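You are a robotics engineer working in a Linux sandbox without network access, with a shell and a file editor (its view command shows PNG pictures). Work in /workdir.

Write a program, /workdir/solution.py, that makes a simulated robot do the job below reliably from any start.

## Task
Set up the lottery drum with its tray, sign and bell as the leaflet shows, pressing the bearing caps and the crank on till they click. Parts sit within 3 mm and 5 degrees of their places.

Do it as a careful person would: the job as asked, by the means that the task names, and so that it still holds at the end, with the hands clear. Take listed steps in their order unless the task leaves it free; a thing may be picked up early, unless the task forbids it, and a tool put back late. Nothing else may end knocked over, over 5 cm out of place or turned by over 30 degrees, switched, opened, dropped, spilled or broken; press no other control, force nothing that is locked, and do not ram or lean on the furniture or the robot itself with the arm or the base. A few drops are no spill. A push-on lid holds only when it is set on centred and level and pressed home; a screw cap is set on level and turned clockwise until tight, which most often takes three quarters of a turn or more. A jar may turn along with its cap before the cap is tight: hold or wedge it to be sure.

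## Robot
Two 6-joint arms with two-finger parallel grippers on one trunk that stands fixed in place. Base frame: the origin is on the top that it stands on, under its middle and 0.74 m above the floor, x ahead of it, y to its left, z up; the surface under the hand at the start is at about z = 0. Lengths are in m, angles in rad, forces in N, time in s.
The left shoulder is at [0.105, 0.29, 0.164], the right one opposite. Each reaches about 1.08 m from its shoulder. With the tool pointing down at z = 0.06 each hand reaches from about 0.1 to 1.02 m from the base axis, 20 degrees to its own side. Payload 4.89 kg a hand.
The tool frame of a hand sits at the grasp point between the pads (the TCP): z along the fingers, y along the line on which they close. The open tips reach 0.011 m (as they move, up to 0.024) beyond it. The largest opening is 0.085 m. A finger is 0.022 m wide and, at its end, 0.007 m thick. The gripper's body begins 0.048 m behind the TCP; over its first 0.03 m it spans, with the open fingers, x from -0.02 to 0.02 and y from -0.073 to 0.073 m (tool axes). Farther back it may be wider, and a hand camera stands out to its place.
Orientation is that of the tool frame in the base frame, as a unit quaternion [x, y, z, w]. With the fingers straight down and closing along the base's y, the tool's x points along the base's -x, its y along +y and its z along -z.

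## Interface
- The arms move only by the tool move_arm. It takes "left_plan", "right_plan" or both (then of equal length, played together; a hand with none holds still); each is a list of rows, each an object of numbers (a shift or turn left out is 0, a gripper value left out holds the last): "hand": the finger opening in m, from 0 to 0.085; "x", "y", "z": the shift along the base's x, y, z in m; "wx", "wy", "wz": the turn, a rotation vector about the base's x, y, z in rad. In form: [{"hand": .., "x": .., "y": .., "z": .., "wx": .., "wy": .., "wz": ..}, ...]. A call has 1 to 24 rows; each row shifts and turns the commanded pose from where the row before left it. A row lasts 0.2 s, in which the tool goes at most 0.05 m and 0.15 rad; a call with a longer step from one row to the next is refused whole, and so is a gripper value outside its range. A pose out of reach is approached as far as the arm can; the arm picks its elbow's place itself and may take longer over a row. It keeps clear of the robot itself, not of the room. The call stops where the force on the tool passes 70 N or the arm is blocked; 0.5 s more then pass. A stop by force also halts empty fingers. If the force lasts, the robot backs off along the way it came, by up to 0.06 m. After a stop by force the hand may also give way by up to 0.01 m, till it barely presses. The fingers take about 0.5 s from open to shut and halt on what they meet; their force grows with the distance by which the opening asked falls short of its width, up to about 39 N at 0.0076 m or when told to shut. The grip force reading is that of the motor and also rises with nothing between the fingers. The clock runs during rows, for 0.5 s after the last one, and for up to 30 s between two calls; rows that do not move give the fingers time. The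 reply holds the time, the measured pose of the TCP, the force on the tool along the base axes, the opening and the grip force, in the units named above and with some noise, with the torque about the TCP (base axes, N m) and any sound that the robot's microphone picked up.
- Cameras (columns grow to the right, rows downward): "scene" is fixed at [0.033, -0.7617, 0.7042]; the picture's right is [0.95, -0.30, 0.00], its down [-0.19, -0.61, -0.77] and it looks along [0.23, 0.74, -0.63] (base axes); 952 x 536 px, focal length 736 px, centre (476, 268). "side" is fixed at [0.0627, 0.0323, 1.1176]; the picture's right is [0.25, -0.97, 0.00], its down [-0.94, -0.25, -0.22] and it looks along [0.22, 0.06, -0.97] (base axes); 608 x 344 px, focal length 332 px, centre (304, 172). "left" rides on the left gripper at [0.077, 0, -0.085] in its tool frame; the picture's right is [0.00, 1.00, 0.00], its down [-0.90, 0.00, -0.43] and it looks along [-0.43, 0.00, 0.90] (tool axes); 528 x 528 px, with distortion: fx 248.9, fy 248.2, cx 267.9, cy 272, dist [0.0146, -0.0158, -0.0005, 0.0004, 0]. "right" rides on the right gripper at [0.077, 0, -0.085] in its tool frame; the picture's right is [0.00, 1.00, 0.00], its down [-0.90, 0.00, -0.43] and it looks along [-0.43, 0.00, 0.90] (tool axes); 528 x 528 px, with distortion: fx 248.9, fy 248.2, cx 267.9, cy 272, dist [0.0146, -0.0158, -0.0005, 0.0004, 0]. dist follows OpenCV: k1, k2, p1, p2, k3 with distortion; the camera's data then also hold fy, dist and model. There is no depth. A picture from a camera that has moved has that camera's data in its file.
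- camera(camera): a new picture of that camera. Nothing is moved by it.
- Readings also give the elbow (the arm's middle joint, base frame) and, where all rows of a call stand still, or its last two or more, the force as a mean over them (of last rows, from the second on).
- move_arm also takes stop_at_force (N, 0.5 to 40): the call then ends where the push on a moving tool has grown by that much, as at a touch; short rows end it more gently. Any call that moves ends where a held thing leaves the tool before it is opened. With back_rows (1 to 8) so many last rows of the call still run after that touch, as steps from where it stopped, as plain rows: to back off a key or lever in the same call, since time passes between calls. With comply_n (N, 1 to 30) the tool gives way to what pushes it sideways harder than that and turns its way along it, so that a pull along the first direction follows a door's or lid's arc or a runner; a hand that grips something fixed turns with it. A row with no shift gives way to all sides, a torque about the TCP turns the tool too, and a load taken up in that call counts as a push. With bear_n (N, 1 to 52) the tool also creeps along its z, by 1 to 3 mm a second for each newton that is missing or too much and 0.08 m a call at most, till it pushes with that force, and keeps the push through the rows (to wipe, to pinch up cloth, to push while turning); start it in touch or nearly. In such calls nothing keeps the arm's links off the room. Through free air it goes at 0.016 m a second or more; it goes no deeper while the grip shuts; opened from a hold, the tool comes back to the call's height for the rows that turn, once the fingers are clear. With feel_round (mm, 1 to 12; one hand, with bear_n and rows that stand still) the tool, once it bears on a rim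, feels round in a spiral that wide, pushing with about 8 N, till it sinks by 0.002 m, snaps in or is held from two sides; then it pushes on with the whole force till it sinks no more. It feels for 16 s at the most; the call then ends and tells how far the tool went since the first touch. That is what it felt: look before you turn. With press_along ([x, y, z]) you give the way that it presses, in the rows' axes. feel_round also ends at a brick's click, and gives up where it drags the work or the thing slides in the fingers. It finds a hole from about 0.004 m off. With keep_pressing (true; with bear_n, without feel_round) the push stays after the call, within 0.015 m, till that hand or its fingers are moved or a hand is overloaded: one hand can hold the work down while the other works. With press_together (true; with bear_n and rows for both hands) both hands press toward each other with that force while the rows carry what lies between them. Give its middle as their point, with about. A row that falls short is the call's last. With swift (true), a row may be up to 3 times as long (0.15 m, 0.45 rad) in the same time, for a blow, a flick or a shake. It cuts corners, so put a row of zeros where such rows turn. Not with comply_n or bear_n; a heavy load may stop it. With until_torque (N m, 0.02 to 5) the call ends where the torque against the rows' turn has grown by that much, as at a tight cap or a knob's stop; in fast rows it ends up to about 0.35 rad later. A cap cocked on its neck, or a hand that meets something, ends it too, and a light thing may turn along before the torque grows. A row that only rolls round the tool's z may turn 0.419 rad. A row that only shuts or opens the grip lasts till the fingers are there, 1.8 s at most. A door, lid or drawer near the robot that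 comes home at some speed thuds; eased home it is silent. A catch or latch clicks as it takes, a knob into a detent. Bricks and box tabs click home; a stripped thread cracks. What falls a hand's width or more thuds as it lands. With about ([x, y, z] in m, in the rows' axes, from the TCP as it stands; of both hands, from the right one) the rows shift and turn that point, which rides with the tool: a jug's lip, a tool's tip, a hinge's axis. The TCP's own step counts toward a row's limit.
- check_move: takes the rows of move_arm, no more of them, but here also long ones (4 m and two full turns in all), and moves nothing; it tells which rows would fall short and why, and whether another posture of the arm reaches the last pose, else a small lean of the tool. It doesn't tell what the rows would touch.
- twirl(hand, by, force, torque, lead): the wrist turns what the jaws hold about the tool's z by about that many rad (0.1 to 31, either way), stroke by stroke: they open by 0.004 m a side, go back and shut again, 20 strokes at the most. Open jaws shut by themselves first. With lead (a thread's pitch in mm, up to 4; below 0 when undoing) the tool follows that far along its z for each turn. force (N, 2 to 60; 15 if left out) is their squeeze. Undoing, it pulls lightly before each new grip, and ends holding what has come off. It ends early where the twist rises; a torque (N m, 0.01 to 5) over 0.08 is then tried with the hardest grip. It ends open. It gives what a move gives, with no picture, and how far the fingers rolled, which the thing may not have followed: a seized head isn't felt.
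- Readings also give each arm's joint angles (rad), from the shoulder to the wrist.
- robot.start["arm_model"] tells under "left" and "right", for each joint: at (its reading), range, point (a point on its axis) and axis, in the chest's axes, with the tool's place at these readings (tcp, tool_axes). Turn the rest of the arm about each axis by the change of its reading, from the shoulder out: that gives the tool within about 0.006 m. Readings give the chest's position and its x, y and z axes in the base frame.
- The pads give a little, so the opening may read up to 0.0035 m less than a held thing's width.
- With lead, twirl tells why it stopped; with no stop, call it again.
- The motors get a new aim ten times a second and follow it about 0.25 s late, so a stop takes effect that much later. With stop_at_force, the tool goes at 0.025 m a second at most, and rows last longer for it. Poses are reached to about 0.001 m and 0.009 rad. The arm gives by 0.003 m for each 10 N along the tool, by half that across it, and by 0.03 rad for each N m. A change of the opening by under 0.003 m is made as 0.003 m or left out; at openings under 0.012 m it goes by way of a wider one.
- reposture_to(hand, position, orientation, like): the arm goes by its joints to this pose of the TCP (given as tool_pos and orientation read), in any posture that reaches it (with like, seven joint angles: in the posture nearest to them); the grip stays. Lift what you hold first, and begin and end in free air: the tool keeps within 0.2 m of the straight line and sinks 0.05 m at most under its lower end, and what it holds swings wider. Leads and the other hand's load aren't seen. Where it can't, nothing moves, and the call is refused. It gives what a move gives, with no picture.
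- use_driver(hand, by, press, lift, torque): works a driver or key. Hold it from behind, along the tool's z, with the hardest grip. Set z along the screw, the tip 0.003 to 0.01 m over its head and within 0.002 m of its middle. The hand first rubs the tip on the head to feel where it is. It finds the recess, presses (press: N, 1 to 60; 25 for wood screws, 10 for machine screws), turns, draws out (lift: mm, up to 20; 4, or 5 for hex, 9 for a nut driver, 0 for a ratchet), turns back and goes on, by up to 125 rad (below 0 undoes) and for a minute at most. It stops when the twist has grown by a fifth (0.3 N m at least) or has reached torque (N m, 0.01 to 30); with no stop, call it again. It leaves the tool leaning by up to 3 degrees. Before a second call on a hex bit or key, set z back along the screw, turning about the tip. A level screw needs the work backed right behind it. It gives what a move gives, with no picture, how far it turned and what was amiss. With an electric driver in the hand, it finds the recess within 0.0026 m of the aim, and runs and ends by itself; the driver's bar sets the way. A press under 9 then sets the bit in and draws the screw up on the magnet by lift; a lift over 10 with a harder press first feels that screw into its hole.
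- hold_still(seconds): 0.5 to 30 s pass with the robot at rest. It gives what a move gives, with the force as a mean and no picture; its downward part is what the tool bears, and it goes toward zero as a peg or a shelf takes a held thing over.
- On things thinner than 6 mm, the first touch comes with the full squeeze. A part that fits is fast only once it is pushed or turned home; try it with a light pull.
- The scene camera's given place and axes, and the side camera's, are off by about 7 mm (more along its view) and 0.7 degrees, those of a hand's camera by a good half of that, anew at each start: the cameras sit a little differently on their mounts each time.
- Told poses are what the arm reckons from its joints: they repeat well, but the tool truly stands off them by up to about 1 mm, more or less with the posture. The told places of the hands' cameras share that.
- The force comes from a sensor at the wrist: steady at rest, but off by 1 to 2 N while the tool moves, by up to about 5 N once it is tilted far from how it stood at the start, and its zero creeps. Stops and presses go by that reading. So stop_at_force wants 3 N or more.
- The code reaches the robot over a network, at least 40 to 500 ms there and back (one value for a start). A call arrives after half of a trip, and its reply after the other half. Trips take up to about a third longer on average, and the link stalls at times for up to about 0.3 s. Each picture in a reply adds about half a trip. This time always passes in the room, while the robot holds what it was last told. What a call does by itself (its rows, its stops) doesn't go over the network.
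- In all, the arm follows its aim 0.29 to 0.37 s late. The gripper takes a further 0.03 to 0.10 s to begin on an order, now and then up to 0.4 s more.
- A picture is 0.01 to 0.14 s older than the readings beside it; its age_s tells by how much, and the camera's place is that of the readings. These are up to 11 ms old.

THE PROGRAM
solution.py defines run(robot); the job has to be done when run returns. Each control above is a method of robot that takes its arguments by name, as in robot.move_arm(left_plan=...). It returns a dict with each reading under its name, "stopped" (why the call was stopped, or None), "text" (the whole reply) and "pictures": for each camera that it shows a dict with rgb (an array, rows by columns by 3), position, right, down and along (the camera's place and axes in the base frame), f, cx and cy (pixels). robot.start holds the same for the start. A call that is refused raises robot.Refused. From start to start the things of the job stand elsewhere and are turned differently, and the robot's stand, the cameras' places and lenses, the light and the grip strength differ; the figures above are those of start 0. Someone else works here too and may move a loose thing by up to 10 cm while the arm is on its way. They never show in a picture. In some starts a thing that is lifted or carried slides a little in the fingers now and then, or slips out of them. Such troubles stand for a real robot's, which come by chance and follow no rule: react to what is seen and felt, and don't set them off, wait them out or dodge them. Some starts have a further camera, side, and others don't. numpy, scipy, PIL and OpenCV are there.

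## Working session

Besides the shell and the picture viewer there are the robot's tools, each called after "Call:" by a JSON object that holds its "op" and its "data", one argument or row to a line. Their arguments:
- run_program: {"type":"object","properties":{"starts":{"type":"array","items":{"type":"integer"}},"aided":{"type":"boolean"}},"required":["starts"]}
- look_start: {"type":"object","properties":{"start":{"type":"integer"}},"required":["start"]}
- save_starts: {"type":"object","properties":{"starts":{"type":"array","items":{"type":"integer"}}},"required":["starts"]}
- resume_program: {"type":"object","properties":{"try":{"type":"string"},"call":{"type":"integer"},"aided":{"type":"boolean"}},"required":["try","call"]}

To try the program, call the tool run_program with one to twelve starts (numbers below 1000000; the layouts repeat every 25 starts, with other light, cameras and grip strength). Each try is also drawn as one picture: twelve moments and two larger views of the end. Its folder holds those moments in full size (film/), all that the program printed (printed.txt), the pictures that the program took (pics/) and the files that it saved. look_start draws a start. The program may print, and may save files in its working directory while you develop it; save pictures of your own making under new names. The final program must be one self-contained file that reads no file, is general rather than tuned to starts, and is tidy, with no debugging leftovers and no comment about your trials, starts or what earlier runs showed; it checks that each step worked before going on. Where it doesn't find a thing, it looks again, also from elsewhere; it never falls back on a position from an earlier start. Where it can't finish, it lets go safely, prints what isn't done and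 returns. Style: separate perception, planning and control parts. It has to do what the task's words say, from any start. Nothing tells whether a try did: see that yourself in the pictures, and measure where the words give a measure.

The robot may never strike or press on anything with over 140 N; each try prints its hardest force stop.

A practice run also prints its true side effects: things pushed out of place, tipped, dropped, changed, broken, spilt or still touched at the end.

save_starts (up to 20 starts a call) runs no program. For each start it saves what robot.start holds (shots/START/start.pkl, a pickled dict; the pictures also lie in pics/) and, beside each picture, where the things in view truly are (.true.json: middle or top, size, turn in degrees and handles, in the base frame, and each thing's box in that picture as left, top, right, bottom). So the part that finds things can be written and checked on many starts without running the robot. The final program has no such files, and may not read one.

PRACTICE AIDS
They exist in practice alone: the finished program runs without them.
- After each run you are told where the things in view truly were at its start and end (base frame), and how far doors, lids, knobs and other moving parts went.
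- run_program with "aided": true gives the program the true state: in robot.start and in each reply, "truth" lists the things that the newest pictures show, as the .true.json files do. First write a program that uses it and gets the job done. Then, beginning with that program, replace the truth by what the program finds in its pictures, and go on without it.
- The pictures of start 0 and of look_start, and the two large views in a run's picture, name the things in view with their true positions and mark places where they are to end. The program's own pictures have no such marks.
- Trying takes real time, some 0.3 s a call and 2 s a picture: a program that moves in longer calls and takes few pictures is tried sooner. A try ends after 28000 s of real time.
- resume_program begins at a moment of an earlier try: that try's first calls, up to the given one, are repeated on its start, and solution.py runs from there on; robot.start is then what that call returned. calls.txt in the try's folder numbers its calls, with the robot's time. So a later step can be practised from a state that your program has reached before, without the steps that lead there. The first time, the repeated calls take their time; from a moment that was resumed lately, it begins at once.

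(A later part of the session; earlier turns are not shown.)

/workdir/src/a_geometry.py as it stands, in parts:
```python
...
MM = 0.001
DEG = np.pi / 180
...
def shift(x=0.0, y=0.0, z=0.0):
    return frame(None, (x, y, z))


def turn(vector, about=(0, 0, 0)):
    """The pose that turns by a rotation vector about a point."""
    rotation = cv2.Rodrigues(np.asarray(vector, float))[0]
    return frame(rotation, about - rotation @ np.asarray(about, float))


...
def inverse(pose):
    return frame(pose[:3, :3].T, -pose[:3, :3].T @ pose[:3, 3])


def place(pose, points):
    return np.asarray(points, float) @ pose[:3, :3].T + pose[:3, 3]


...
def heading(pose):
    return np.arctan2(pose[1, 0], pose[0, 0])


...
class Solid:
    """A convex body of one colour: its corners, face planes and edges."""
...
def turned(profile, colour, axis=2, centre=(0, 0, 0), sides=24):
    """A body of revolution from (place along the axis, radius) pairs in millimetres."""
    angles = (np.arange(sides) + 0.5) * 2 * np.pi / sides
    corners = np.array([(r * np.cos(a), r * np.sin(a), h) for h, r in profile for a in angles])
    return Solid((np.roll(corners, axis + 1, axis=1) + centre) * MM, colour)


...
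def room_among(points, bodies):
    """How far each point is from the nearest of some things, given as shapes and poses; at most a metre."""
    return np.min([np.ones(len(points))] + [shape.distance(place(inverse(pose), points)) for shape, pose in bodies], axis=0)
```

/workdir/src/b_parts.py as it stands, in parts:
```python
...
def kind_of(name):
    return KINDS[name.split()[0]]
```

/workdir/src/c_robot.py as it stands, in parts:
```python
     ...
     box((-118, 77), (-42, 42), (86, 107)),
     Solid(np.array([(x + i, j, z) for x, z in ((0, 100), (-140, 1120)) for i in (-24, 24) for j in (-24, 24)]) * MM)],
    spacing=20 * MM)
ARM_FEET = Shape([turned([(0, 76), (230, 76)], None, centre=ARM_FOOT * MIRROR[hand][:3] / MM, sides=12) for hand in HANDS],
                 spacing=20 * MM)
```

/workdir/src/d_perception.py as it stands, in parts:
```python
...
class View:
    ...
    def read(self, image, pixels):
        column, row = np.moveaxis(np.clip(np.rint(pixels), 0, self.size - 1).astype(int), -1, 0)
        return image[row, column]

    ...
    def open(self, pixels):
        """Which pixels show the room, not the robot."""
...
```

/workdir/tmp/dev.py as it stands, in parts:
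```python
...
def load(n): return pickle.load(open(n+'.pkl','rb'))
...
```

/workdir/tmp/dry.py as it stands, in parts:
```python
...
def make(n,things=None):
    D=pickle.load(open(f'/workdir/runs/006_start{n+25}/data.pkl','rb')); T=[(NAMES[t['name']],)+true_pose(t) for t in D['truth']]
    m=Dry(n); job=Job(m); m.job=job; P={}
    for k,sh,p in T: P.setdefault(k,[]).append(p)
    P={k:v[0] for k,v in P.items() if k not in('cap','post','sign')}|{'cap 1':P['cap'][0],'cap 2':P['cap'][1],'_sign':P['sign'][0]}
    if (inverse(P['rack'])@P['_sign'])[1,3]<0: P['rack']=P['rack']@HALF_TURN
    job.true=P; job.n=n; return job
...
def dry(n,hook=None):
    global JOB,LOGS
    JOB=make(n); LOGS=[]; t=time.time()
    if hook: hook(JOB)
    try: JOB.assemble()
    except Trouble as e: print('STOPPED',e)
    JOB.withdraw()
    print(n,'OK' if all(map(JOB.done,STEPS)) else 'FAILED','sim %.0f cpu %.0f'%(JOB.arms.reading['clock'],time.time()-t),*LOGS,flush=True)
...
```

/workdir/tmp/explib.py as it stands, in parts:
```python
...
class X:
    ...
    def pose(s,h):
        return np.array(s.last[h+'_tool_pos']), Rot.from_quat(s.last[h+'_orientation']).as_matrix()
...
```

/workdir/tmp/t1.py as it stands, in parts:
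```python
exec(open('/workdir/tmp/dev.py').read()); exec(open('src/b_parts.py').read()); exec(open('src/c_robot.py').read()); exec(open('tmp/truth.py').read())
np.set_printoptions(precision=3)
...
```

```bash
cd /workdir && cat tmp/dry.py exp/trace.py exp/scan.py build.py; sed -n 168,205p src/d_perception.py
```

```text
# planning-only dry run: perception replaced by truth
import sys,traceback
exec(open('/workdir/tmp/rdev.py').read()); exec(open('/workdir/tmp/mock.py').read())
ATTEMPTS=2
class Dry(Mock):
    def __init__(s,n):
        super().__init__(n); s.job=None; s.grip=None
    def check_move(s,**k): return {}
    def move_arm(s,left_plan=None,right_plan=None,**kw):
        r=super().move_arm(left_plan,right_plan,**kw); r['stopped']=None; r['heard']='snap' if 'bear_n' in kw else None
        for h in HANDS:
            if s.grip and s.grip[0]==h and r[h+'_width']==0: r[h+'_width']=s.grip[1]
        return r
def make(n,things=None):
    D=pickle.load(open(f'/workdir/runs/006_start{n+25}/data.pkl','rb')); T=[(NAMES[t['name']],)+true_pose(t) for t in D['truth']]
    m=Dry(n); job=Job(m); m.job=job; P={}
    for k,sh,p in T: P.setdefault(k,[]).append(p)
    P={k:v[0] for k,v in P.items() if k not in('cap','post','sign')}|{'cap 1':P['cap'][0],'cap 2':P['cap'][1],'_sign':P['sign'][0]}
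    if (inverse(P['rack'])@P['_sign'])[1,3]<0: P['rack']=P['rack']@HALF_TURN
    job.true=P; job.n=n; return job
class V:
    def __init__(s,T): s.tool=T; s.eye=place(T,CAMERA[:3,3])
Pilot.view=lambda s,hand,picture=None: V(s.arms.pose(hand))
search_leaflet=lambda views:(1,JOB.true['leaflet'])
walls_around=lambda leaflet,views:pickle.load(open("/workdir/tmp/walls.pkl","rb"))[JOB.n]
WALL=0.55
fit=lambda shape,pose,*a,**k:pose
slid_in_hand=lambda shape,g,views:g
between_pads=lambda *a:1
def _find(s,name,views=None,sure=0):
    if name in s.scene.poses:
        pt=place(s.scene.poses[name],kind_of(name).shape.centre); s.look_at(pt*(1,1,0)+0.02*Z,0.28,s.scene.group(name)); return s._enter(name,JOB.true.get('lost '+name,s.scene.poses[name]))
    s._enter(name,JOB.true[name])
Lookout.find=_find; Lookout.review=lambda s,v:None; Lookout.measure=lambda s,n,v:None; Lookout.shows=lambda s,n,v:1
def _roll(s,span): s.views_of('drum',2); return s.scene.roll_of('drum')
Lookout.drum_roll=_roll
def _pk(s,hand,rel,out): s._line_up(hand,rel,0); return 0
Fitter._peck=_pk
def _po(s,hand,rel,stand): s._line_up(hand,rel,0); return True
Fitter._push_on=_po
_feel=Arms.feel
def feel(s,hand,target,force,step=0.004):
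    _feel(s,hand,target,force,step); f=sys._getframe(1).f_code.co_name
    if f=='set_down' and step<0.002: _feel(s,hand,shift(z=0.012)@target,force); return True
    if f=='press_cap': _feel(s,hand,shift(z=0.006)@target,force); return True
    return False
Arms.feel=feel
_pick=Fitter.pick
def pick(s,name,carry):
    s.arms.robot.grip=(carry.hand,carry.grasp.width); LOGS.append('%s:%s/%.0f/%.0f°/%.1f'%(name,carry.hand[0],carry.grasp.width*1e3,slant(carry.target@carry.grasp.tool)/DEG,carry.cost)); _pick(s,name,carry)
Fitter.pick=pick
_lg=Fitter._let_go
def lg(s,*a): s.arms.robot.grip=None; _lg(s,*a)
Fitter._let_go=lg
_td=Fitter.turn_drum
def td(s,*a): _td(s,*a); LOGS.append('roll %.0f'%(s.scene.roll_of('drum')/DEG))
Fitter.turn_drum=td
def dry(n,hook=None):
    global JOB,LOGS
    JOB=make(n); LOGS=[]; t=time.time()
    if hook: hook(JOB)
    try: JOB.assemble()
    except Trouble as e: print('STOPPED',e)
    JOB.withdraw()
    print(n,'OK' if all(map(JOB.done,STEPS)) else 'FAILED','sim %.0f cpu %.0f'%(JOB.arms.reading['clock'],time.time()-t),*LOGS,flush=True)
if __name__=='__main__' and len(sys.argv)>1 and sys.argv[0].endswith('dry.py'):
    for n in map(int,sys.argv[1:]): dry(n)
def why(space,joints,opening,load=None):
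    import copy
    names={id(k.shape):n for n,k in KINDS.items()}|{id(MAST):'mast',id(NEXT_PLACE):'next'}
    def part(**k):
        s=copy.copy(space); s.bodies=[]; s.planes=np.array([(0,0,1,9.)]); s.pans=(-9,9); s.shunned=[]; s.other_balls=space.other_balls[:1]; s.other_radii=space.other_radii[:1]
        vars(s).update(k); return s.clearance(joints,opening,load).min()
    own=part(); out={'self':own}
    for i,p in enumerate(space.planes): out['plane%d'%i]=part(planes=p[None])
    for i,b in enumerate(space.bodies): out[names.get(id(b[0]),'gripper')+str(i)]=part(bodies=[b])
    out['pans']=part(pans=space.pans); out['otherarm']=part(other_balls=space.other_balls,other_radii=space.other_radii)
    return {k:round(v*1000) for k,v in out.items() if v<0.03 and (k=='self' or v<own)}
def upto(n,name,job=None):
    """Scene with the steps before name done."""
    global JOB,LOGS
    JOB=job or make(n); LOGS=[]; sc=JOB.scene; sc.add('leaflet',JOB.true['leaflet']); sc.walls=walls_around(None,None); JOB.pilot.least_pans.clear()
    for k in 'base rack drum bell tray crank'.split()+['cap 1','cap 2']: JOB.lookout._enter(k,JOB.true[k])
    for k in STEPS:
        if k==name: break
        sc.add(k,sc.seat(k),'drum' if k=='crank' else 'base')
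    return JOB
def explain(job,name,pose,top=6):
    kind=kind_of(name); sp=job.pilot.spaces(name)
    for h in HANDS:
        R=[]
        for g in grasps_of(kind.grips):
            T=pose@g.tool; e=_effort(h,T)
            if np.isfinite(e):
                o=release_opening(g); R.append((grasp_room(sp[h],kind.shape,pose,g,o),g,T,o))
        R.sort(key=first,reverse=True); print(' ',h,len(R),'reachable,',sum(r[0]>WORK_MARGIN for r in R),'free; pans',np.round(sp[h].pans,2))
        for room,g,T,o in R[:top]:
            ps=[shift(z=u)@T for u in(0,.015,.04,.07,.1)]; q=reach_all(h,ps); q2=reach_all(h,[backed_off(T,b) for b in(0,.02,.04,.06)])
            print('     room %.0f w%.0f slant %.0f z'%(room*1e3,g.width*1e3,slant(T)/DEG),T[:3,2].round(1),'x',T[:3,0].round(1),None if q is None else why(sp[h],q,g.width),None if q2 is None else why(sp[h],q2,o),'other %.0f'%(1e3*room_between(h,work_of(h,T),o,parks(sp[OTHER[h]]))))
import pickle,time,traceback,os
np.set_printoptions(precision=2,suppress=True,linewidth=200)
NAMES={'lottery drum base':'base','drum post':'post','prize sign':'sign','post rack':'rack','ball tray':'tray','bearing cap':'cap','hand bell':'bell','lottery drum':'drum','drum crank':'crank','lottery drum leaflet':'leaflet'}
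KNOWN={'text','pictures','truth','clock','chest position','chest axes'}|{h+'_'+k for h in HANDS for k in('tool_pos','orientation','wrist_force','moment','width','gripper_force','joint angles','elbow')}
def six(D): return np.r_[D[:3,3]*1000,Rotation.from_matrix(D[:3,:3]).as_rotvec()/DEG].round(1)
def brief(r):
    return ' | '.join((a+': '+str(b))[:260] for a,b in r.items() if a not in KNOWN and b and 'joints allow' not in a and 'mean force' not in a and not a.startswith('stopped in')).replace("the force on the tool changed by as much as was asked; the commanded pose now lies on the row's line, as far along as the tool got",'force')
class G: n=0; clock=0; last=[]; job=None; depth=0; pics=0; t0=time.process_time()
def say(*a): print('%4d %4.0fs'%(G.n,G.clock)+' '*G.depth,*a)
class Spy:
    def __init__(s,robot): s.r=robot; s.start=robot.start; s.Refused=robot.Refused
    def __getattr__(s,k):
        f=getattr(s.r,k)
        def g(**kw):
            G.n+=1; r=f(**kw); G.clock=r.get('clock',G.clock)
            if k=='camera':
                G.pics+=1; G.last=[t for t in r.get('truth') or [] if isinstance(t,dict) and 'centre' in t]
            if k=='move_arm' and (r['stopped'] and not(kw.get('stop_at_force')==6 and 'as much as was asked' in r['stopped'] and len(kw.get('left_plan') or kw['right_plan'])>13) or r.get('heard') or 'bear_n' in kw):
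                say('  >',{a:b for a,b in kw.items() if 'plan' not in a and a!='press_along'},brief(r),*[np.array(r[h+'_wrist_force']) for h in HANDS if h+'_plan' in kw])
            return r
        return g
def truth(*kinds):
    sc=G.job.scene; B=inverse(sc.poses['base'])
    for t in G.last:
        if NAMES.get(t['name']) in kinds: say('  truth',NAMES[t['name']],(place(B,t['centre'])*1000).round(1),'yaw',round(wrap(t['yaw']*DEG-heading(sc.poses['base']))/DEG,1),'tilt',t['tilt'],t['foot_top_z'])
def arg(a):
    if isinstance(a,str): return a
    if isinstance(a,Carry): return '%s w%.0f/%.0f slant %.0f cost %.2f'%(a.hand,a.grasp.width*1e3,a.opening*1e3,slant(a.target@a.grasp.tool)/DEG,a.cost)
    if isinstance(a,np.ndarray): return str((a[:3,3] if a.ndim==2 else a).round(3))+(' %.0fdeg'%(heading(a)/DEG) if a.ndim==2 else '')
    if isinstance(a,(float,np.floating)): return '%.3f'%a
    return ''
def wrap_method(cls,name,before=True,after=None):
    f=getattr(cls,name)
    def g(s,*a,**k):
        if before: say(name,*filter(None,map(arg,a)))
        G.depth+=1
        try: r=f(s,*a,**k)
        except Trouble as e:
            say('! %s: %s'%(name,e)); raise
        finally: G.depth-=1
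        if after: after(s,r,*a)
        return r
    setattr(cls,name,g)
def wrap_func(name,after):
    f=globals()[name]
    def g(*a,**k):
        t=time.process_time(); r=f(*a,**k); after(r,time.process_time()-t,*a); return r
    globals()[name]=g
_measure=Lookout.measure
def measure(s,name,views):
    old=s.scene.poses[name]; shape=kind_of(name).shape
    try: _measure(s,name,views)
    finally:
        say('  measured',name,six(inverse(old)@s.scene.poses[name]),np.round(likeness(shape,s.scene.poses[name],views,s.around(name)),2))
        if name=='base': truth('base')
Lookout.measure=measure
wrap_method(Lookout,'find'); wrap_method(Lookout,'_closer',True,lambda s,r,*a: say('  closer %.2f'%r[0],arg(r[1])))
LOG={}
_view=Pilot.view
def view(s,hand,picture=None):
    v=_view(s,hand,picture); v.n=G.n
    LOG[G.n,hand]=dict(hand=hand,read={k:x for k,x in s.arms.reading.items() if k not in('pictures','truth','arm_model')},mount=s.mounts[hand].copy(),poses=dict(s.scene.poses),holders=dict(s.scene.holders),loads={h:l and (l.name,l.pose,l.gripped,tuple(l.grasp),l.target) for h,l in s.loads.items()},truth=G.last)
    return v
Pilot.view=view
wrap_method(Lookout,'_search',False,lambda s,r,name,views,area: say('  search',name,len(views),*['%.2f%s'%(a,arg(b)) for a,b in r[:4]]))
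wrap_method(Lookout,'look_at',False,lambda s,r,p,*a: say('  looked at',p.round(2),'from',r.eye.round(2)))
wrap_method(Lookout,'_calibrate',False,lambda s,r,h: say('  mount',h,six(s.pilot.mounts[h])))
_shows=Lookout.shows
def shows(s,name,views):
    r=_shows(s,name,views)
    if r<0.55 or s.scene.holders[name]: say('  shows',name,round(r,2),round(likeness(kind_of(name).shape,s.scene.poses[name],views,s.around(name))[1],2))
    if s.scene.holders[name]: truth(name.split()[0])
    return r
Lookout.shows=shows
wrap_method(Lookout,'drum_roll',False,lambda s,r,*a:(say('  drum roll',round(r/DEG,1)),truth('drum','crank')))
for m in 'pick set_down seat press_cap press_crank turn_drum'.split(): wrap_method(Fitter,m)
wrap_method(Pilot,'go_over',False); wrap_method(Pilot,'shun'); wrap_method(Pilot,'go_to_best',False)
_track=Fitter._track
def track(s,hand,views):
    t=time.process_time(); r=_track(s,hand,views); new=s.pilot.loads[hand]; T=s.arms.pose(hand)
    if new:
        c=place(T@new.pose,new.shape.centre)
        tr=[(((np.array(t['centre'])-c)*1000).round(1),t['tilt']) for t in G.last if NAMES.get(t['name'])==new.name.split()[0] and np.linalg.norm(c-t['centre'])<0.04]
        say('  slid',six(new.pose@inverse(new.gripped))[:3],'w %.1f'%(s.arms.opening(hand)*1e3),'truth-model',*tr,'%.1fs'%(time.process_time()-t))
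    return r
Fitter._track=track
wrap_func('between_pads',lambda r,t,*a: say('  between fingers %.2f'%r))
def inseat(s,hand):
    l=s.pilot.loads[hand]; return (place(inverse(s.scene.poses['base'])@s.arms.pose(hand)@l.pose,(0,0,0))-STEPS[l.name].seat[:3,3])*1000
def _pecked(s,r,hand,rel,out):
    l=s.pilot.loads[hand]; say('  peck',((rel-STEPS[l.name].seat)[:2,3]*1000).round(1),'-> %.1f'%(r*1000),inseat(s,hand).round(1)[:2],'F',(s.arms.force(hand)@s.scene.poses['base'][:3,:3]).round(1))
wrap_method(Fitter,'_peck',False,_pecked)
wrap_method(Fitter,'_slide_in',False)
wrap_method(Fitter,'_push_on',False,lambda s,r,*a: say('  home',r))
def _crept(s,r,hand,step,zero,stand):
    B=G.job.scene.poses['base'][:3,:3]
    say('  crept %.1f'%(step@B[:,0]*1000),inseat(G.job.fitter,hand).round(1),'F',((s.force(hand)-zero)@B).round(1),'helper',((s.pose(OTHER[hand])-stand)[:3,3]@B*1000).round(1),'w %.1f'%(s.opening(hand)*1e3))
wrap_method(Arms,'creep',False,_crept)
wrap_func('plan_carry',lambda r,t,*a: (r is None or t>3) and say('  plan_carry',r and arg(r),'%.1fs'%t))
wrap_func('plan_relay',lambda r,t,*a: say('  plan_relay',r and arg(r),'%.1fs'%t))
wrap_func('plan_stroke',lambda r,t,*a: say('  stroke',r and (r.hand,round(r.angle/DEG)),'%.1fs'%t))
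wrap_func('search_roll',lambda r,t,*a: say('  roll score %.2f %.1fs'%(r[0],t)))
def save(tag):
    j=G.job; sc=j.scene
    say('== checkpoint',tag,'cpu %.0f'%(time.process_time()-G.t0),'pics',G.pics)
    pickle.dump(dict(n=G.n,scene=vars(sc),mounts=j.pilot.mounts,aim=j.arms.aim,clicked=j.clicked,loads={h:l and (l.name,l.pose,l.gripped,tuple(l.grasp),l.target) for h,l in j.pilot.loads.items()}),open('%04d.pkl'%G.n,'wb'))
_persist=Job.persist
def persist(s,title,action):
    save('before '+title); return _persist(s,title,action)
Job.persist=persist
_init=Job.__init__
RESUME=None
def init(s,robot):
    _init(s,robot); G.job=s
    if RESUME:
        D=pickle.load(open(RESUME,'rb')); G.n=D['n']; vars(s.scene).update(D['scene']); s.pilot.mounts,s.arms.aim,s.clicked=D['mounts'],D['aim'],D['clicked']
        s.pilot.loads={h:l and Load(kind_of(l[0]).shape,l[1],l[2],l[0],Grasp(*l[3]),l[4]) for h,l in D['loads'].items()}; s.pilot.least_pans.clear()
        s.lookout.survey=lambda:None
Job.__init__=init
_run=run
def run(robot):
    try: _run(Spy(robot))
    except Exception: print(traceback.format_exc())
    pickle.dump(LOG,open('views.pkl','wb'))
    say('END cpu %.0f'%(time.process_time()-G.t0),'pics',G.pics)
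_slide=Fitter._slide_in
def slide(s,hand,rel):
    name=s.pilot.loads[hand].name; entry=STEPS[name].entry
    if name not in G.scanned and name!='post 2':
        G.scanned.add(name)
        s.arms.feel(hand,s._tool_for(hand,rel,entry+3*MM),5,0.005); out=s._short_of(hand,rel)+1.5*MM
        k=2 if name in('drum','bell') else 1
        for axis in (X,Y):
            for d in (-2.4,-1.6,-0.8,0,0.8,1.6,2.4):
                if name=='drum' and axis is X and abs(d)>1.7: continue
                s._peck(hand,shift(*axis*d*MM*(1 if name=='drum' and axis is X else k))@rel,out)
        s._line_up(hand,rel,entry+5*MM)
    return _slide(s,hand,rel)
G.scanned=set()
Fitter._slide_in=slide
import sys,glob
files=sys.argv[1:] or sorted(glob.glob('/workdir/src/*.py'))
open('/workdir/solution.py','w').write('\n'.join(open(f).read() for f in files))
        spot = places[3:-3] + 0.25 * (before - after) / np.minimum(before - 2 * here + after, -1e-9)
        best = np.argsort(-strength, axis=1)[:, :3]
        return np.take_along_axis(spot, best, axis=1), np.take_along_axis(strength, best, axis=1)

    def match(self, pose, spread):
        """For the shape at a pose: how far each point is from its likeliest step, and how well that fits."""
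        moved = ((self.view.project(place(pose, self.local)) - self.pixels) * self.across).sum(axis=1)
        misses = self.steps - moved[:, None]
        fits = np.clip((self.strengths - 0.03) / 0.17, 0, 1) / (1 + (misses / spread) ** 2) ** 2
        best, rows = fits.argmax(axis=1), np.arange(len(fits))
        return misses[rows, best], fits[rows, best]

    def slopes(self, pose, axes):
        """How each point moves across its edge with a shift and turn in some axes."""
        points = place(pose, self.local)
        here = self.view.project(points)
        gradient = np.stack([((self.view.project(points + 1e-5 * way) - here) * self.across).sum(axis=1) / 1e-5
                             for way in axes[:3, :3].T], axis=1)
        return np.c_[gradient, np.cross(place(inverse(axes), points), gradient)]


# How far a pose may be off in a fit: its shift, then its turn.
FIXED = 1e-6
LYING = np.array([15 * MM, 15 * MM, FIXED, FIXED, FIXED, 12 * DEG])
SEATED = np.array([1.5 * MM] * 3 + [1.5 * DEG] * 3)
IN_PADS = np.array([2 * MM, FIXED, 5 * MM, FIXED, 3 * DEG, FIXED])
MOUNT_SPREAD = np.array([4 * MM] * 3 + [0.5 * DEG] * 3)


def fit(shape, pose, views, others=(), spread=LYING, axes=None, reaches=(7, 4, 2.5), held=False, calibrate=False):
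    """Moves a shape's pose, within the spread of a shift and turn in some axes, until its edges lie on the pictures'.

    With calibrate, the mount of the views' camera is corrected as well.
    """
    axes = shift(*place(pose, shape.centre)) if axes is None else axes
    count = 12 if calibrate else 6
    prior = np.diag(1 / np.r_[spread, MOUNT_SPREAD][:count] ** 2)
    state, start = np.zeros(count), pose
```

```bash
cd /workdir && cp -r src src_bak5 && python - <<'E'
import re
p='src/c_robot.py'; s=open(p).read()
old=s[s.index("     Solid(np.array([(x + i, j, z) for x, z in ((0, 100)"):s.index("    spacing=20 * MM)\nARM_FEET")]
new="""     Solid(place(shift(0.01, 0, 0.1) @ turn(-16 * DEG * Y), turned([(0, 23), (1000, 23)], None, sides=12).corners))],
"""
s=s.replace(old,new); open(p,'w').write(s)
E
cat tmp/rdev.py tmp/mock.py tmp/t50.py tmp/t52.py tmp/t53.py; (OMP_NUM_THREADS=1 python tmp/dry.py 1 2 4 > tmp/o1.txt 2>&1 &  OMP_NUM_THREADS=1 python tmp/dry.py 7 9 10 > tmp/o2.txt 2>&1; wait); cat tmp/o1.txt tmp/o2.txt
```

```text
exec(open('/workdir/tmp/pdev.py').read())
for f in 'e_planning f_control g_lookout h_fitter i_job'.split(): exec(compile(open(f'/workdir/src/{f}.py').read(),f,'exec'))
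import os
def rundir(r,s=None): return glob.glob('/workdir/runs/%03d_start%s'%(r,'*' if s is None else s))[0]
class Run:
    def __init__(s,r,st=None):
        s.d=rundir(r,st); s.L=pickle.load(open(s.d+'/views.pkl','rb')); s.files={}
        for h in HANDS:
            fs=sorted(glob.glob(s.d+'/pics/*_%s.json'%h),key=lambda f:int(os.path.basename(f).split('_')[0])); ks=[k for k in s.L if k[1]==h]
            if len(fs)!=len(ks): fs=fs[-len(ks):]
            s.files.update(zip(ks,fs))
    def key(s,n): return next(k for k in s.L if k[0]==n)
    def view(s,n,mount=None):
        k=s.key(n) if not isinstance(n,tuple) else n; l=s.L[k]; f=s.files[k]; j=json.load(open(f)); j['rgb']=cv2.imread(f[:-5]+'.png')[...,::-1].copy()
        v=mkview(dict(read=l['read'],hand=k[1],pic=j,tag=k),{k[1]:l['mount'] if mount is None else mount}); v.l=l
        v.scene=Scene(); v.scene.poses=dict(l['poses']); v.scene.holders=dict(l['holders'])
        return v
def six(D): return np.r_[D[:3,3]*1000,Rotation.from_matrix(D[:3,:3]).as_rotvec()/DEG].round(1)
import pickle,glob,json,time,sys
class Mock:
    class Refused(Exception): pass
    def __init__(s,n):
        s.start=pickle.load(open(f'/workdir/shots/{n}/start.pkl','rb'))
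        T={}
        for f in glob.glob(f'/workdir/shots/{n}/pics/*.true.json'):
            for t in json.load(open(f))['things']: T[(t['name'],tuple(t['centre']))]=t
        s.start['truth']=list(T.values()); s.r=dict(s.start); s.calls=0
        s.P={h:frame(Rotation.from_quat(s.r[h+'_orientation']).as_matrix(),s.r[h+'_tool_pos']) for h in HANDS}
    def move_arm(s,left_plan=None,right_plan=None,**kw):
        s.r=dict(s.r); s.calls+=1
        for h,rows in(('left',left_plan),('right',right_plan)):
            if not rows: continue
            assert 1<=len(rows)<=24
            for r in rows:
                d=np.array([r.get(k,0) for k in('x','y','z')]); w=np.array([r.get(k,0) for k in('wx','wy','wz')])
                assert np.linalg.norm(d)<=0.05 and np.linalg.norm(w)<=0.15
                s.P[h]=shift(*d)@turn(w,s.P[h][:3,3])@s.P[h]
                if 'hand' in r: s.r[h+'_width']=r['hand']
            q=joints_for(h,s.P[h])
            if q is None: print('MOCK: out of reach',h)
            else: s.r[h+'_joint angles']=list(np.insert(q,2,0))
            s.r[h+'_tool_pos']=list(s.P[h][:3,3]); s.r[h+'_orientation']=list(Rotation.from_matrix(s.P[h][:3,:3]).as_quat())
        s.r['clock']+=0.9+0.2*len(left_plan or right_plan)
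        return s.r
    def camera(s,camera): return dict(pictures={camera:s.start['pictures'][camera]},truth=s.start['truth'])
exec(open('/workdir/tmp/dry.py').read())
def topview(job,arms=True,extra=()):
    im=np.full((480,640,3),255,np.uint8)
    def px(p): return np.c_[320-(p[:,1]-0.03)*450,400-p[:,0]*450].astype(np.int32)
    L=job.true['leaflet']
    bodies=[(kind_of(n).shape if n!='rack' else FULL_RACK,p,n) for n,p in job.true.items() if n[0]!='_' and not n.startswith('lost')]+[(NEXT_PLACE,L,''),(MAST,SAME,''),(ARM_FEET,SAME,'')]+list(extra)
    for sh,p,n in bodies:
        for so in sh.solids: cv2.polylines(im,[cv2.convexHull(px(place(p,so.corners)))],True,(0,0,0))
        cv2.putText(im,n,tuple(px(p[None,:3,3])[0]),0,0.4,(0,0,255))
    for h in HANDS: cv2.circle(im,tuple(px((ARM_FOOT*MIRROR[h][:3])[None])[0]),int(0.22*450),(200,150,0))
    return im
if __name__=='__main__' and sys.argv[0].endswith('t50.py'):
    ims=[topview(make(n)) for n in map(int,sys.argv[1:])]
    cv2.imwrite('/workdir/tmp/o.png',np.vstack([np.hstack(ims[i:i+2]) for i in range(0,len(ims),2)]))
exec(open('/workdir/tmp/dry.py').read())
np.set_printoptions(precision=2,suppress=True,linewidth=200)
ATTEMPTS=1
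_pr=plan_route
def plan_route(space,a,b,w,load=None,lowest=0):
    r=_pr(space,a,b,w,load,lowest)
    if r is None:
        print('NO ROUTE',space.hand,LOGS[-1:],'pans',np.array(space.pans),'w',round(w,3),'load',load and load.name)
        for q in(a,b):
            p,h,room=_rise(space,q,w,load); print('   ',q,forward(space.hand,q)[0][0][:3,3],why(space,q,w,load),'rise to %.2f'%h[-1],why(space,p[-1],w,load))
        print('    other',JOB.arms.joints(OTHER[space.hand]),JOB.arms.pose(OTHER[space.hand])[:3,3])
        G[0]+=1
        if G[0]>2: raise SystemExit
    return r
G=[0]
for n in map(int,sys.argv[1:]):
    G[0]=0
    try: dry(n)
    except SystemExit: pass
exec(open('/workdir/tmp/dry.py').read())
np.set_printoptions(precision=2,suppress=True,linewidth=200)
for n,name in((10,'sign'),(2,'tray'),(7,'cap 1'),(9,'crank')):
    j=upto(n,name); print(n,name,'pick',j.scene.poses[name][:3,3]); explain(j,name,j.scene.poses[name],4)
    if name in('sign','tray'): print(' seat',j.scene.seat(name)[:3,3]); explain(j,name,j.scene.seat(name),3)
1 OK sim 585 cpu 20 post 1:r/12/0°/0.7 post 2:r/12/0°/0.7 tray:r/70/0°/1.5 drum:r/54/0°/0.3 cap 1:r/37/15°/2.0 cap 2:r/37/15°/2.4 roll -90 crank:l/22/0°/0.8 roll 0 sign:r/6/0°/0.9 bell:r/16/0°/0.0 roll 0
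tray: no hand can take it to its place.
tray: no hand can take it to its place.
STOPPED gave up on the tray
2 FAILED sim 121 cpu 147 post 1:l/12/0°/0.4 post 2:l/12/0°/0.1
crank: the way down is not free for the left hand.
crank: no hand can get there.
sign: there is no free way for the right hand.
sign: there is no free way for the right hand.
STOPPED gave up on the sign
4 FAILED sim 485 cpu 100 post 1:r/12/0°/1.0 post 2:l/12/0°/0.1 tray:l/70/15°/2.4 drum:r/54/0°/0.1 cap 1:r/37/15°/2.1 cap 2:l/37/15°/1.6 roll -110 crank:l/22/20°/1.3 roll -110 crank:l/22/20°/1.3 sign:l/6/0°/0.8 sign:l/6/0°/0.8
cap 1: no hand can take it to its place.
cap 1: no hand can take it to its place.
STOPPED gave up on the cap 1
7 FAILED sim 209 cpu 26 post 1:l/12/0°/0.4 post 2:l/12/0°/0.1 tray:r/50/0°/1.7 drum:r/54/0°/0.2
9 OK sim 616 cpu 22 post 1:l/12/0°/0.5 post 2:l/12/0°/0.2 tray:r/50/0°/1.3 drum:r/54/0°/0.2 cap 1:l/37/15°/1.5 cap 2:l/37/15°/1.6 roll -90 crank:l/22/0°/1.4 roll 0 sign:l/6/0°/0.5 bell:l/16/15°/2.0 roll 0
10 OK sim 586 cpu 30 post 1:l/12/0°/0.5 post 2:l/12/0°/0.1 tray:r/50/0°/1.4 drum:r/54/0°/0.1 cap 1:r/37/15°/2.2 cap 2:r/37/15°/1.8 roll -90 crank:l/22/0°/1.1 roll 0 sign:r/6/15°/1.0 bell:r/16/15°/0.8 roll 0
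```

```bash
cd /workdir && python tmp/t50.py 2 4 7 9 && sed -i "s/for n,name in((10,'sign'),(2,'tray'),(7,'cap 1'),(9,'crank'))/for n,name in((2,'tray'),(7,'cap 1'))/" tmp/t53.py && OMP_NUM_THREADS=1 python tmp/t53.py; OMP_NUM_THREADS=1 python tmp/t52.py 4
```

```text
2 tray pick [0.07 0.22 0.  ]
  left 32 reachable, 0 free; pans [-3.14  3.14]
     room 1 w50 slant 30 z [-0.1  0.5 -0.9] x [-0.1  0.9  0.5] {'plane0': 7, 'plane2': 1, 'mast12': 29} {'plane0': 9, 'mast12': 28} other 40
     room 1 w50 slant 30 z [-0.1  0.5 -0.9] x [ 0.1 -0.9 -0.5] {'plane0': 7, 'plane2': 1, 'mast12': 22} {'plane0': 9, 'mast12': 7} other 40
     room 0 w50 slant 30 z [-0.1  0.5 -0.9] x [-0.1  0.9  0.5] {'plane0': 5, 'plane2': 0} {'plane0': 7, 'mast12': 26} other 40
     room 0 w50 slant 30 z [-0.1  0.5 -0.9] x [ 0.1 -0.9 -0.5] {'plane0': 5, 'plane2': 0, 'mast12': 23} {'plane0': 7, 'mast12': 8} other 40
  right 81 reachable, 49 free; pans [-3.14  3.14]
     room 13 w50 slant 0 z [ 0. -0. -1.] x [ 0.1 -1.   0. ] {'plane0': 13} {'plane0': 15} other -39
     room 13 w70 slant 0 z [-0. -0. -1.] x [ 1.   0.1 -0. ] {'plane0': 13} {'plane0': 17} other -38
     room 13 w70 slant 0 z [-0. -0. -1.] x [-1.  -0.1  0. ] {'plane0': 13} {'plane0': 17} other -38
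     room 10 w50 slant 0 z [ 0. -0. -1.] x [-0.1  1.  -0. ] {'plane0': 13, 'otherarm': 10} {'plane0': 15, 'otherarm': 10} other -42
 seat [0.23 0.07 0.02]
  left 78 reachable, 34 free; pans [-3.14  3.14]
     room 8 w50 slant 0 z [-0. -0. -1.] x [ 0.  1. -0.] {'plane0': 30, 'base1': 8, 'post2': 25, 'post3': 25} {'base1': 10, 'post2': 24, 'post3': 24} other 40
     room 8 w50 slant 0 z [-0. -0. -1.] x [-0. -1.  0.] {'plane0': 30, 'base1': 8, 'post2': 25, 'post3': 25} {'base1': 10, 'post2': 24, 'post3': 24} other 40
     room 8 w70 slant 0 z [-0.  0. -1.] x [ 1. -0. -0.] {'plane0': 30, 'base1': 8, 'post2': 15, 'post3': 15} {'base1': 12, 'post2': 15, 'post3': 15} other 40
  right 84 reachable, 32 free; pans [-3.14  3.14]
     room 8 w70 slant 0 z [-0.  0. -1.] x [ 1. -0. -0.] {'base1': 8, 'post2': 15, 'post3': 15} {'base1': 12, 'post2': 15, 'post3': 15} other 40
     room 8 w70 slant 0 z [-0.  0. -1.] x [-1.  0.  0.] {'base1': 8} {'base1': 12} other 40
     room 8 w50 slant 0 z [-0. -0. -1.] x [ 0.  1. -0.] {'plane0': 30, 'base1': 8, 'post2': 25, 'post3': 25} {'base1': 10, 'post2': 24, 'post3': 24} other 40
7 cap 1 pick [0.09 0.02 0.  ]
  left 108 reachable, 0 free; pans [-3.14  3.14]
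     room -1 w37 slant 30 z [-0.5  0.2 -0.9] x [ 0.8 -0.3 -0.5] {'plane0': 5, 'base1': 20, 'drum6': 5, 'tray8': 19, 'mast12': -1} {'plane0': 6, 'base1': 21, 'drum6': 4, 'tray8': 19, 'mast12': 11} other 40
     room -1 w37 slant 30 z [-0.5  0.2 -0.9] x [-0.8  0.3  0.5] {'plane0': 5, 'base1': 20, 'drum6': 11, 'tray8': 27, 'mast12': -1} {'plane0': 6, 'base1': 21, 'drum6': 11, 'tray8': 24, 'mast12': 11} other 40
     room -1 w37 slant 30 z [-0.5  0.2 -0.9] x [ 0.8 -0.3 -0.5] {'plane0': 1, 'base1': 20, 'drum6': 6, 'tray8': 15, 'mast12': -1} {'plane0': 3, 'base1': 20, 'drum6': 4, 'tray8': 15, 'mast12': 12} other 40
     room -1 w37 slant 30 z [-0.5  0.2 -0.9] x [-0.8  0.3  0.5] {'plane0': 1, 'base1': 20, 'drum6': 12, 'tray8': 25, 'mast12': -1} {'plane0': 3, 'base1': 20, 'drum6': 12, 'tray8': 25, 'mast12': 12} other 40
  right 98 reachable, 0 free; pans [-3.14  3.14]
     room -1 w37 slant 30 z [-0.5  0.2 -0.9] x [ 0.8 -0.3 -0.5] {'plane0': 5, 'base1': 20, 'drum6': 5, 'tray8': 19, 'mast12': -1} {'plane0': 6, 'base1': 21, 'drum6': 4, 'tray8': 19, 'mast12': 11} other 40
     room -1 w37 slant 30 z [-0.5  0.2 -0.9] x [-0.8  0.3  0.5] {'plane0': 5, 'base1': 20, 'drum6': 11, 'tray8': 27, 'mast12': -1} {'plane0': 6, 'base1': 21, 'drum6': 11, 'tray8': 24, 'mast12': 11} other 40
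     room -1 w37 slant 30 z [-0.5  0.2 -0.9] x [ 0.8 -0.3 -0.5] {'plane0': 1, 'base1': 20, 'drum6': 6, 'tray8': 15, 'mast12': -1} {'plane0': 3, 'base1': 20, 'drum6': 4, 'tray8': 15, 'mast12': 12} other 40
     room -1 w37 slant 30 z [-0.5  0.2 -0.9] x [-0.8  0.3  0.5] {'plane0': 1, 'base1': 20, 'drum6': 12, 'tray8': 25, 'mast12': -1} {'plane0': 3, 'base1': 20, 'drum6': 12, 'tray8': 25, 'mast12': 12} other 40
crank: the way down is not free for the left hand.
STOPPED gave up on the crank
4 FAILED sim 403 cpu 13 post 1:r/12/0°/1.0 post 2:l/12/0°/0.1 tray:l/70/15°/2.4 drum:r/54/0°/0.1 cap 1:r/37/15°/2.1 cap 2:l/37/15°/1.6 roll -110 crank:l/22/20°/1.3
```

View /workdir/tmp/o.png

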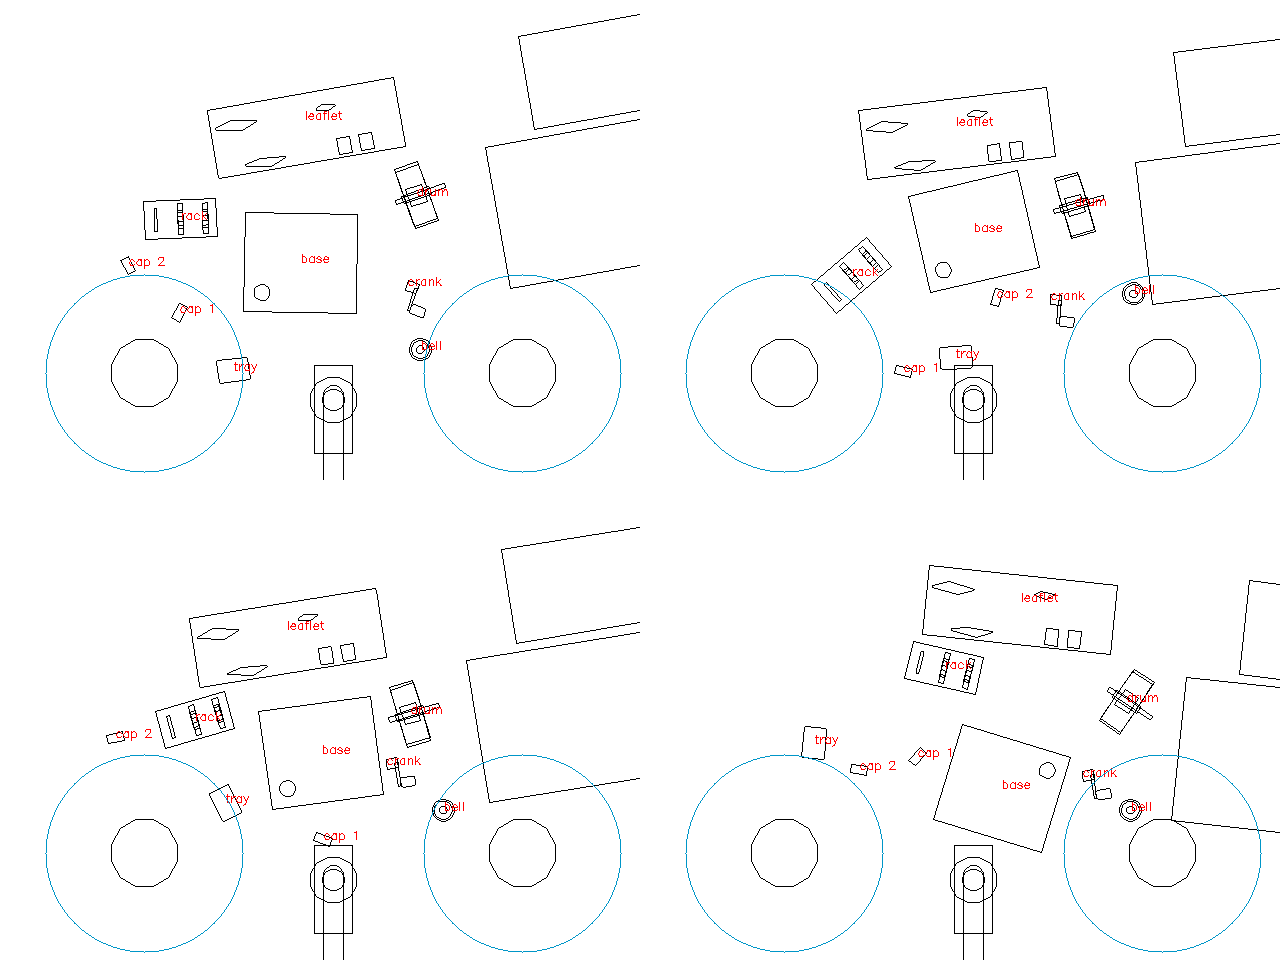

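```bash
cd /workdir && cat > tmp/t60.py <<'E'
exec(open('/workdir/tmp/dry.py').read())
np.set_printoptions(precision=2,suppress=True,linewidth=220)
J=[make(n) for n in range(12)]
print('leaflet',*['(%.2f %.2f %4.0f)'%(*j.true['leaflet'][:2,3],heading(j.true['leaflet'])/DEG) for j in J])
N='base rack drum bell tray crank'.split()+['cap 1','cap 2']
for k in N:
    print('%-7s'%k,*['(%5.2f %5.2f %4.0f)'%(*place(p,kind_of(k).shape.centre)[:2],heading(p)/DEG) for j in J for p in [inverse(j.true['leaflet'])@j.true[k]]])
W=pickle.load(open("/workdir/tmp/walls.pkl","rb"))
print('wall',[round(float(W[j.n][1]@j.true['leaflet'][:,3]),3) for j in J])
for j in J:
    out=[]
    for k in N:
        pts=place(j.true[k],kind_of(k).shape.probes)
        d=min((room_among(pts,[(kind_of(o).shape,j.true[o])]).min(),o) for o in N+['leaflet'] if o!=k)
        out.append('%s-%s %.0f'%(k,d[1],d[0]*1e3))
    print(j.n,*out,sep=' | ')
print([ (np.round(j.arms.pose('left')[:2,3],2),np.round(j.arms.pose('right')[:2,3],2)) for j in J])
E
python tmp/t60.py; grep -n "pick " runs/018_start4/printed.txt
```

```text
leaflet (0.64 0.05    6) (0.59 0.03   11) (0.62 0.06   10) (0.56 0.05    7) (0.61 0.04    7) (0.64 0.20   -8) (0.59 0.00   -1) (0.56 0.10    9) (0.61 0.10    8) (0.62 -0.10   -6) (0.58 -0.03    7) (0.62 0.00   -2)
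base    (-0.24 -0.02  -88) (-0.26  0.00   76) (-0.31  0.06 -101) (-0.33 -0.05  169) (-0.24 -0.01  -84) (-0.24 -0.01  -89) (-0.34 -0.03 -167) (-0.28 -0.03  -91) (-0.33  0.01 -167) (-0.42 -0.00   79) (-0.27  0.06  -20) (-0.29  0.01 -177)
rack    (-0.18  0.26   23) (-0.34  0.25   -2) (-0.17  0.31   -8) (-0.28  0.19   17) (-0.30  0.27   34) (-0.16  0.23    4) (-0.18  0.23    1) (-0.17  0.23    7) (-0.18  0.25    7) (-0.16  0.15   -7) (-0.18  0.35   -4) (-0.19  0.30   12)
drum    (-0.22 -0.24  -94) (-0.22 -0.24 -102) (-0.21 -0.22  -81) (-0.24 -0.28  -91) (-0.21 -0.25  -81) (-0.22 -0.25 -105) (-0.16 -0.29 -110) (-0.23 -0.25  -82) (-0.19 -0.22  -86) (-0.20 -0.27 -118) (-0.20 -0.22  -77) (-0.23 -0.23  -87)
bell    (-0.33 -0.37   -6) (-0.18 -0.38  -11) (-0.55 -0.16  -10) (-0.42 -0.36   -7) (-0.42 -0.35   -7) (-0.49 -0.22    8) (-0.37 -0.33    1) (-0.45 -0.28   -9) (-0.35 -0.28   -8) (-0.44 -0.29    6) (-0.50 -0.14   -7) (-0.40 -0.32    2)
tray    (-0.46 -0.06   -4) (-0.46  0.03  -84) (-0.52  0.25  -93) (-0.28  0.40   68) (-0.51  0.06   86) (-0.19  0.40   22) (-0.36  0.20  -45) (-0.36  0.19 -162) (-0.36  0.28  -88) (-0.36  0.42 -179) (-0.40  0.26 -100) (-0.34  0.21   35)
crank   (-0.36 -0.26  -66) (-0.36 -0.22  -84) (-0.44 -0.17 -119) (-0.40 -0.24  -95) (-0.44 -0.18 -102) (-0.44 -0.09  -63) (-0.37 -0.24  -67) (-0.35 -0.20  -90) (-0.32 -0.19  -87) (-0.39 -0.21  -76) (-0.39 -0.16 -114) (-0.45 -0.16  -74)
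cap 1   (-0.46  0.05  -99) (-0.43  0.24   72) (-0.37  0.35  -39) (-0.40  0.25  117) (-0.53  0.18   70) (-0.29  0.25 -103) (-0.05  0.30   92) (-0.47 -0.01 -117) (-0.16  0.46   21) (-0.37  0.19  144) (-0.50  0.21  -62) (-0.47  0.09   36)
cap 2   (-0.34  0.33 -134) (-0.06  0.33  -54) (-0.25  0.44 -162) (-0.45  0.14   22) (-0.39 -0.04  -23) (-0.39  0.14  -60) (-0.27  0.20  -96) (-0.18  0.41   93) (-0.39  0.20 -136) (-0.41  0.32  -91) (-0.28  0.41  155) (-0.18  0.18   71)
wall [0.561, 0.6, 0.651, 0.573, 0.6, 0.609, 0.54, 0.579, 0.636, 0.603, 0.66, 0.636]
0 | base-leaflet 20 | rack-leaflet 14 | drum-crank 41 | bell-crank 61 | tray-cap 1 64 | crank-drum 48 | cap 1-tray 67 | cap 2-rack 57
1 | base-leaflet 18 | rack-base 19 | drum-crank 40 | bell-drum 81 | tray-base 63 | crank-drum 46 | cap 1-rack 27 | cap 2-leaflet 66
2 | base-rack 59 | rack-leaflet 34 | drum-leaflet 53 | bell-crank 47 | tray-base 103 | crank-bell 48 | cap 1-cap 2 110 | cap 2-rack 39
3 | base-rack 33 | rack-cap 1 33 | drum-base 43 | bell-crank 67 | tray-rack 85 | crank-base 54 | cap 1-rack 38 | cap 2-base 43
4 | base-leaflet 17 | rack-base 71 | drum-leaflet 54 | bell-crank 104 | tray-cap 1 52 | crank-base 65 | cap 1-tray 63 | cap 2-base 23
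5 | base-leaflet 22 | rack-leaflet 13 | drum-leaflet 61 | bell-crank 67 | tray-rack 64 | crank-bell 70 | cap 1-rack 73 | cap 2-base 26
6 | base-rack 43 | rack-leaflet 31 | drum-leaflet 48 | bell-crank 33 | tray-cap 2 37 | crank-bell 34 | cap 1-leaflet 53 | cap 2-tray 36
7 | base-crank 15 | rack-leaflet 16 | drum-crank 30 | bell-crank 59 | tray-base 67 | crank-base 16 | cap 1-base 64 | cap 2-rack 81
8 | base-rack 24 | rack-leaflet 23 | drum-crank 35 | bell-crank 37 | tray-cap 2 15 | crank-drum 34 | cap 1-rack 113 | cap 2-tray 21
9 | base-crank 27 | rack-leaflet 14 | drum-leaflet 48 | bell-crank 27 | tray-cap 2 62 | crank-bell 30 | cap 1-base 58 | cap 2-tray 61
10 | base-leaflet 17 | rack-cap 2 36 | drum-leaflet 43 | bell-crank 50 | tray-base 33 | crank-bell 50 | cap 1-tray 59 | cap 2-rack 45
11 | base-crank 18 | rack-cap 2 18 | drum-base 74 | bell-drum 81 | tray-base 61 | crank-base 17 | cap 1-base 34 | cap 2-rack 23
[(array([0.51, 0.43]), array([ 0.56, -0.04])), (array([0.4 , 0.39]), array([0.47, 0.04])), (array([0.43, 0.48]), array([0.38, 0.06])), (array([0.34, 0.44]), array([0.38, 0.06])), (array([0.51, 0.4 ]), array([ 0.56, -0.08])), (array([0.31, 0.79]), array([0.38, 0.06])), (array([0.39, 0.41]), array([0.48, 0.02])), (array([0.43, 0.45]), array([ 0.65, -0.28])), (array([0.5 , 0.57]), array([0.47, 0.06])), (array([0.42, 0.37]), array([ 0.51, -0.28])), (array([0.34, 0.45]), array([ 0.51, -0.28])), (array([0.56, 0.52]), array([0.39, 0.04]))]
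22:  37   65s pick post 1 right w12/23 slant 0 cost 0.94
37:  67  162s pick post 2 left w12/32 slant 0 cost 0.41
53: 102  232s pick tray left w70/85 slant 15 cost 1.62
66: 131  297s pick tray right w70/85 slant 0 cost 1.07
80: 160  358s pick drum right w54/74 slant 0 cost 0.12
94: 186  412s pick cap 1 left w37/57 slant 15 cost 1.69
113: 225  493s pick cap 2 right w37/57 slant 15 cost 2.08
182: 352  760s pick crank right w22/42 slant 0 cost 1.12
218: 435  922s pick sign left w6/26 slant 0 cost 0.83
236: 466  991s pick bell right w16/36 slant 15 cost 0.90
```

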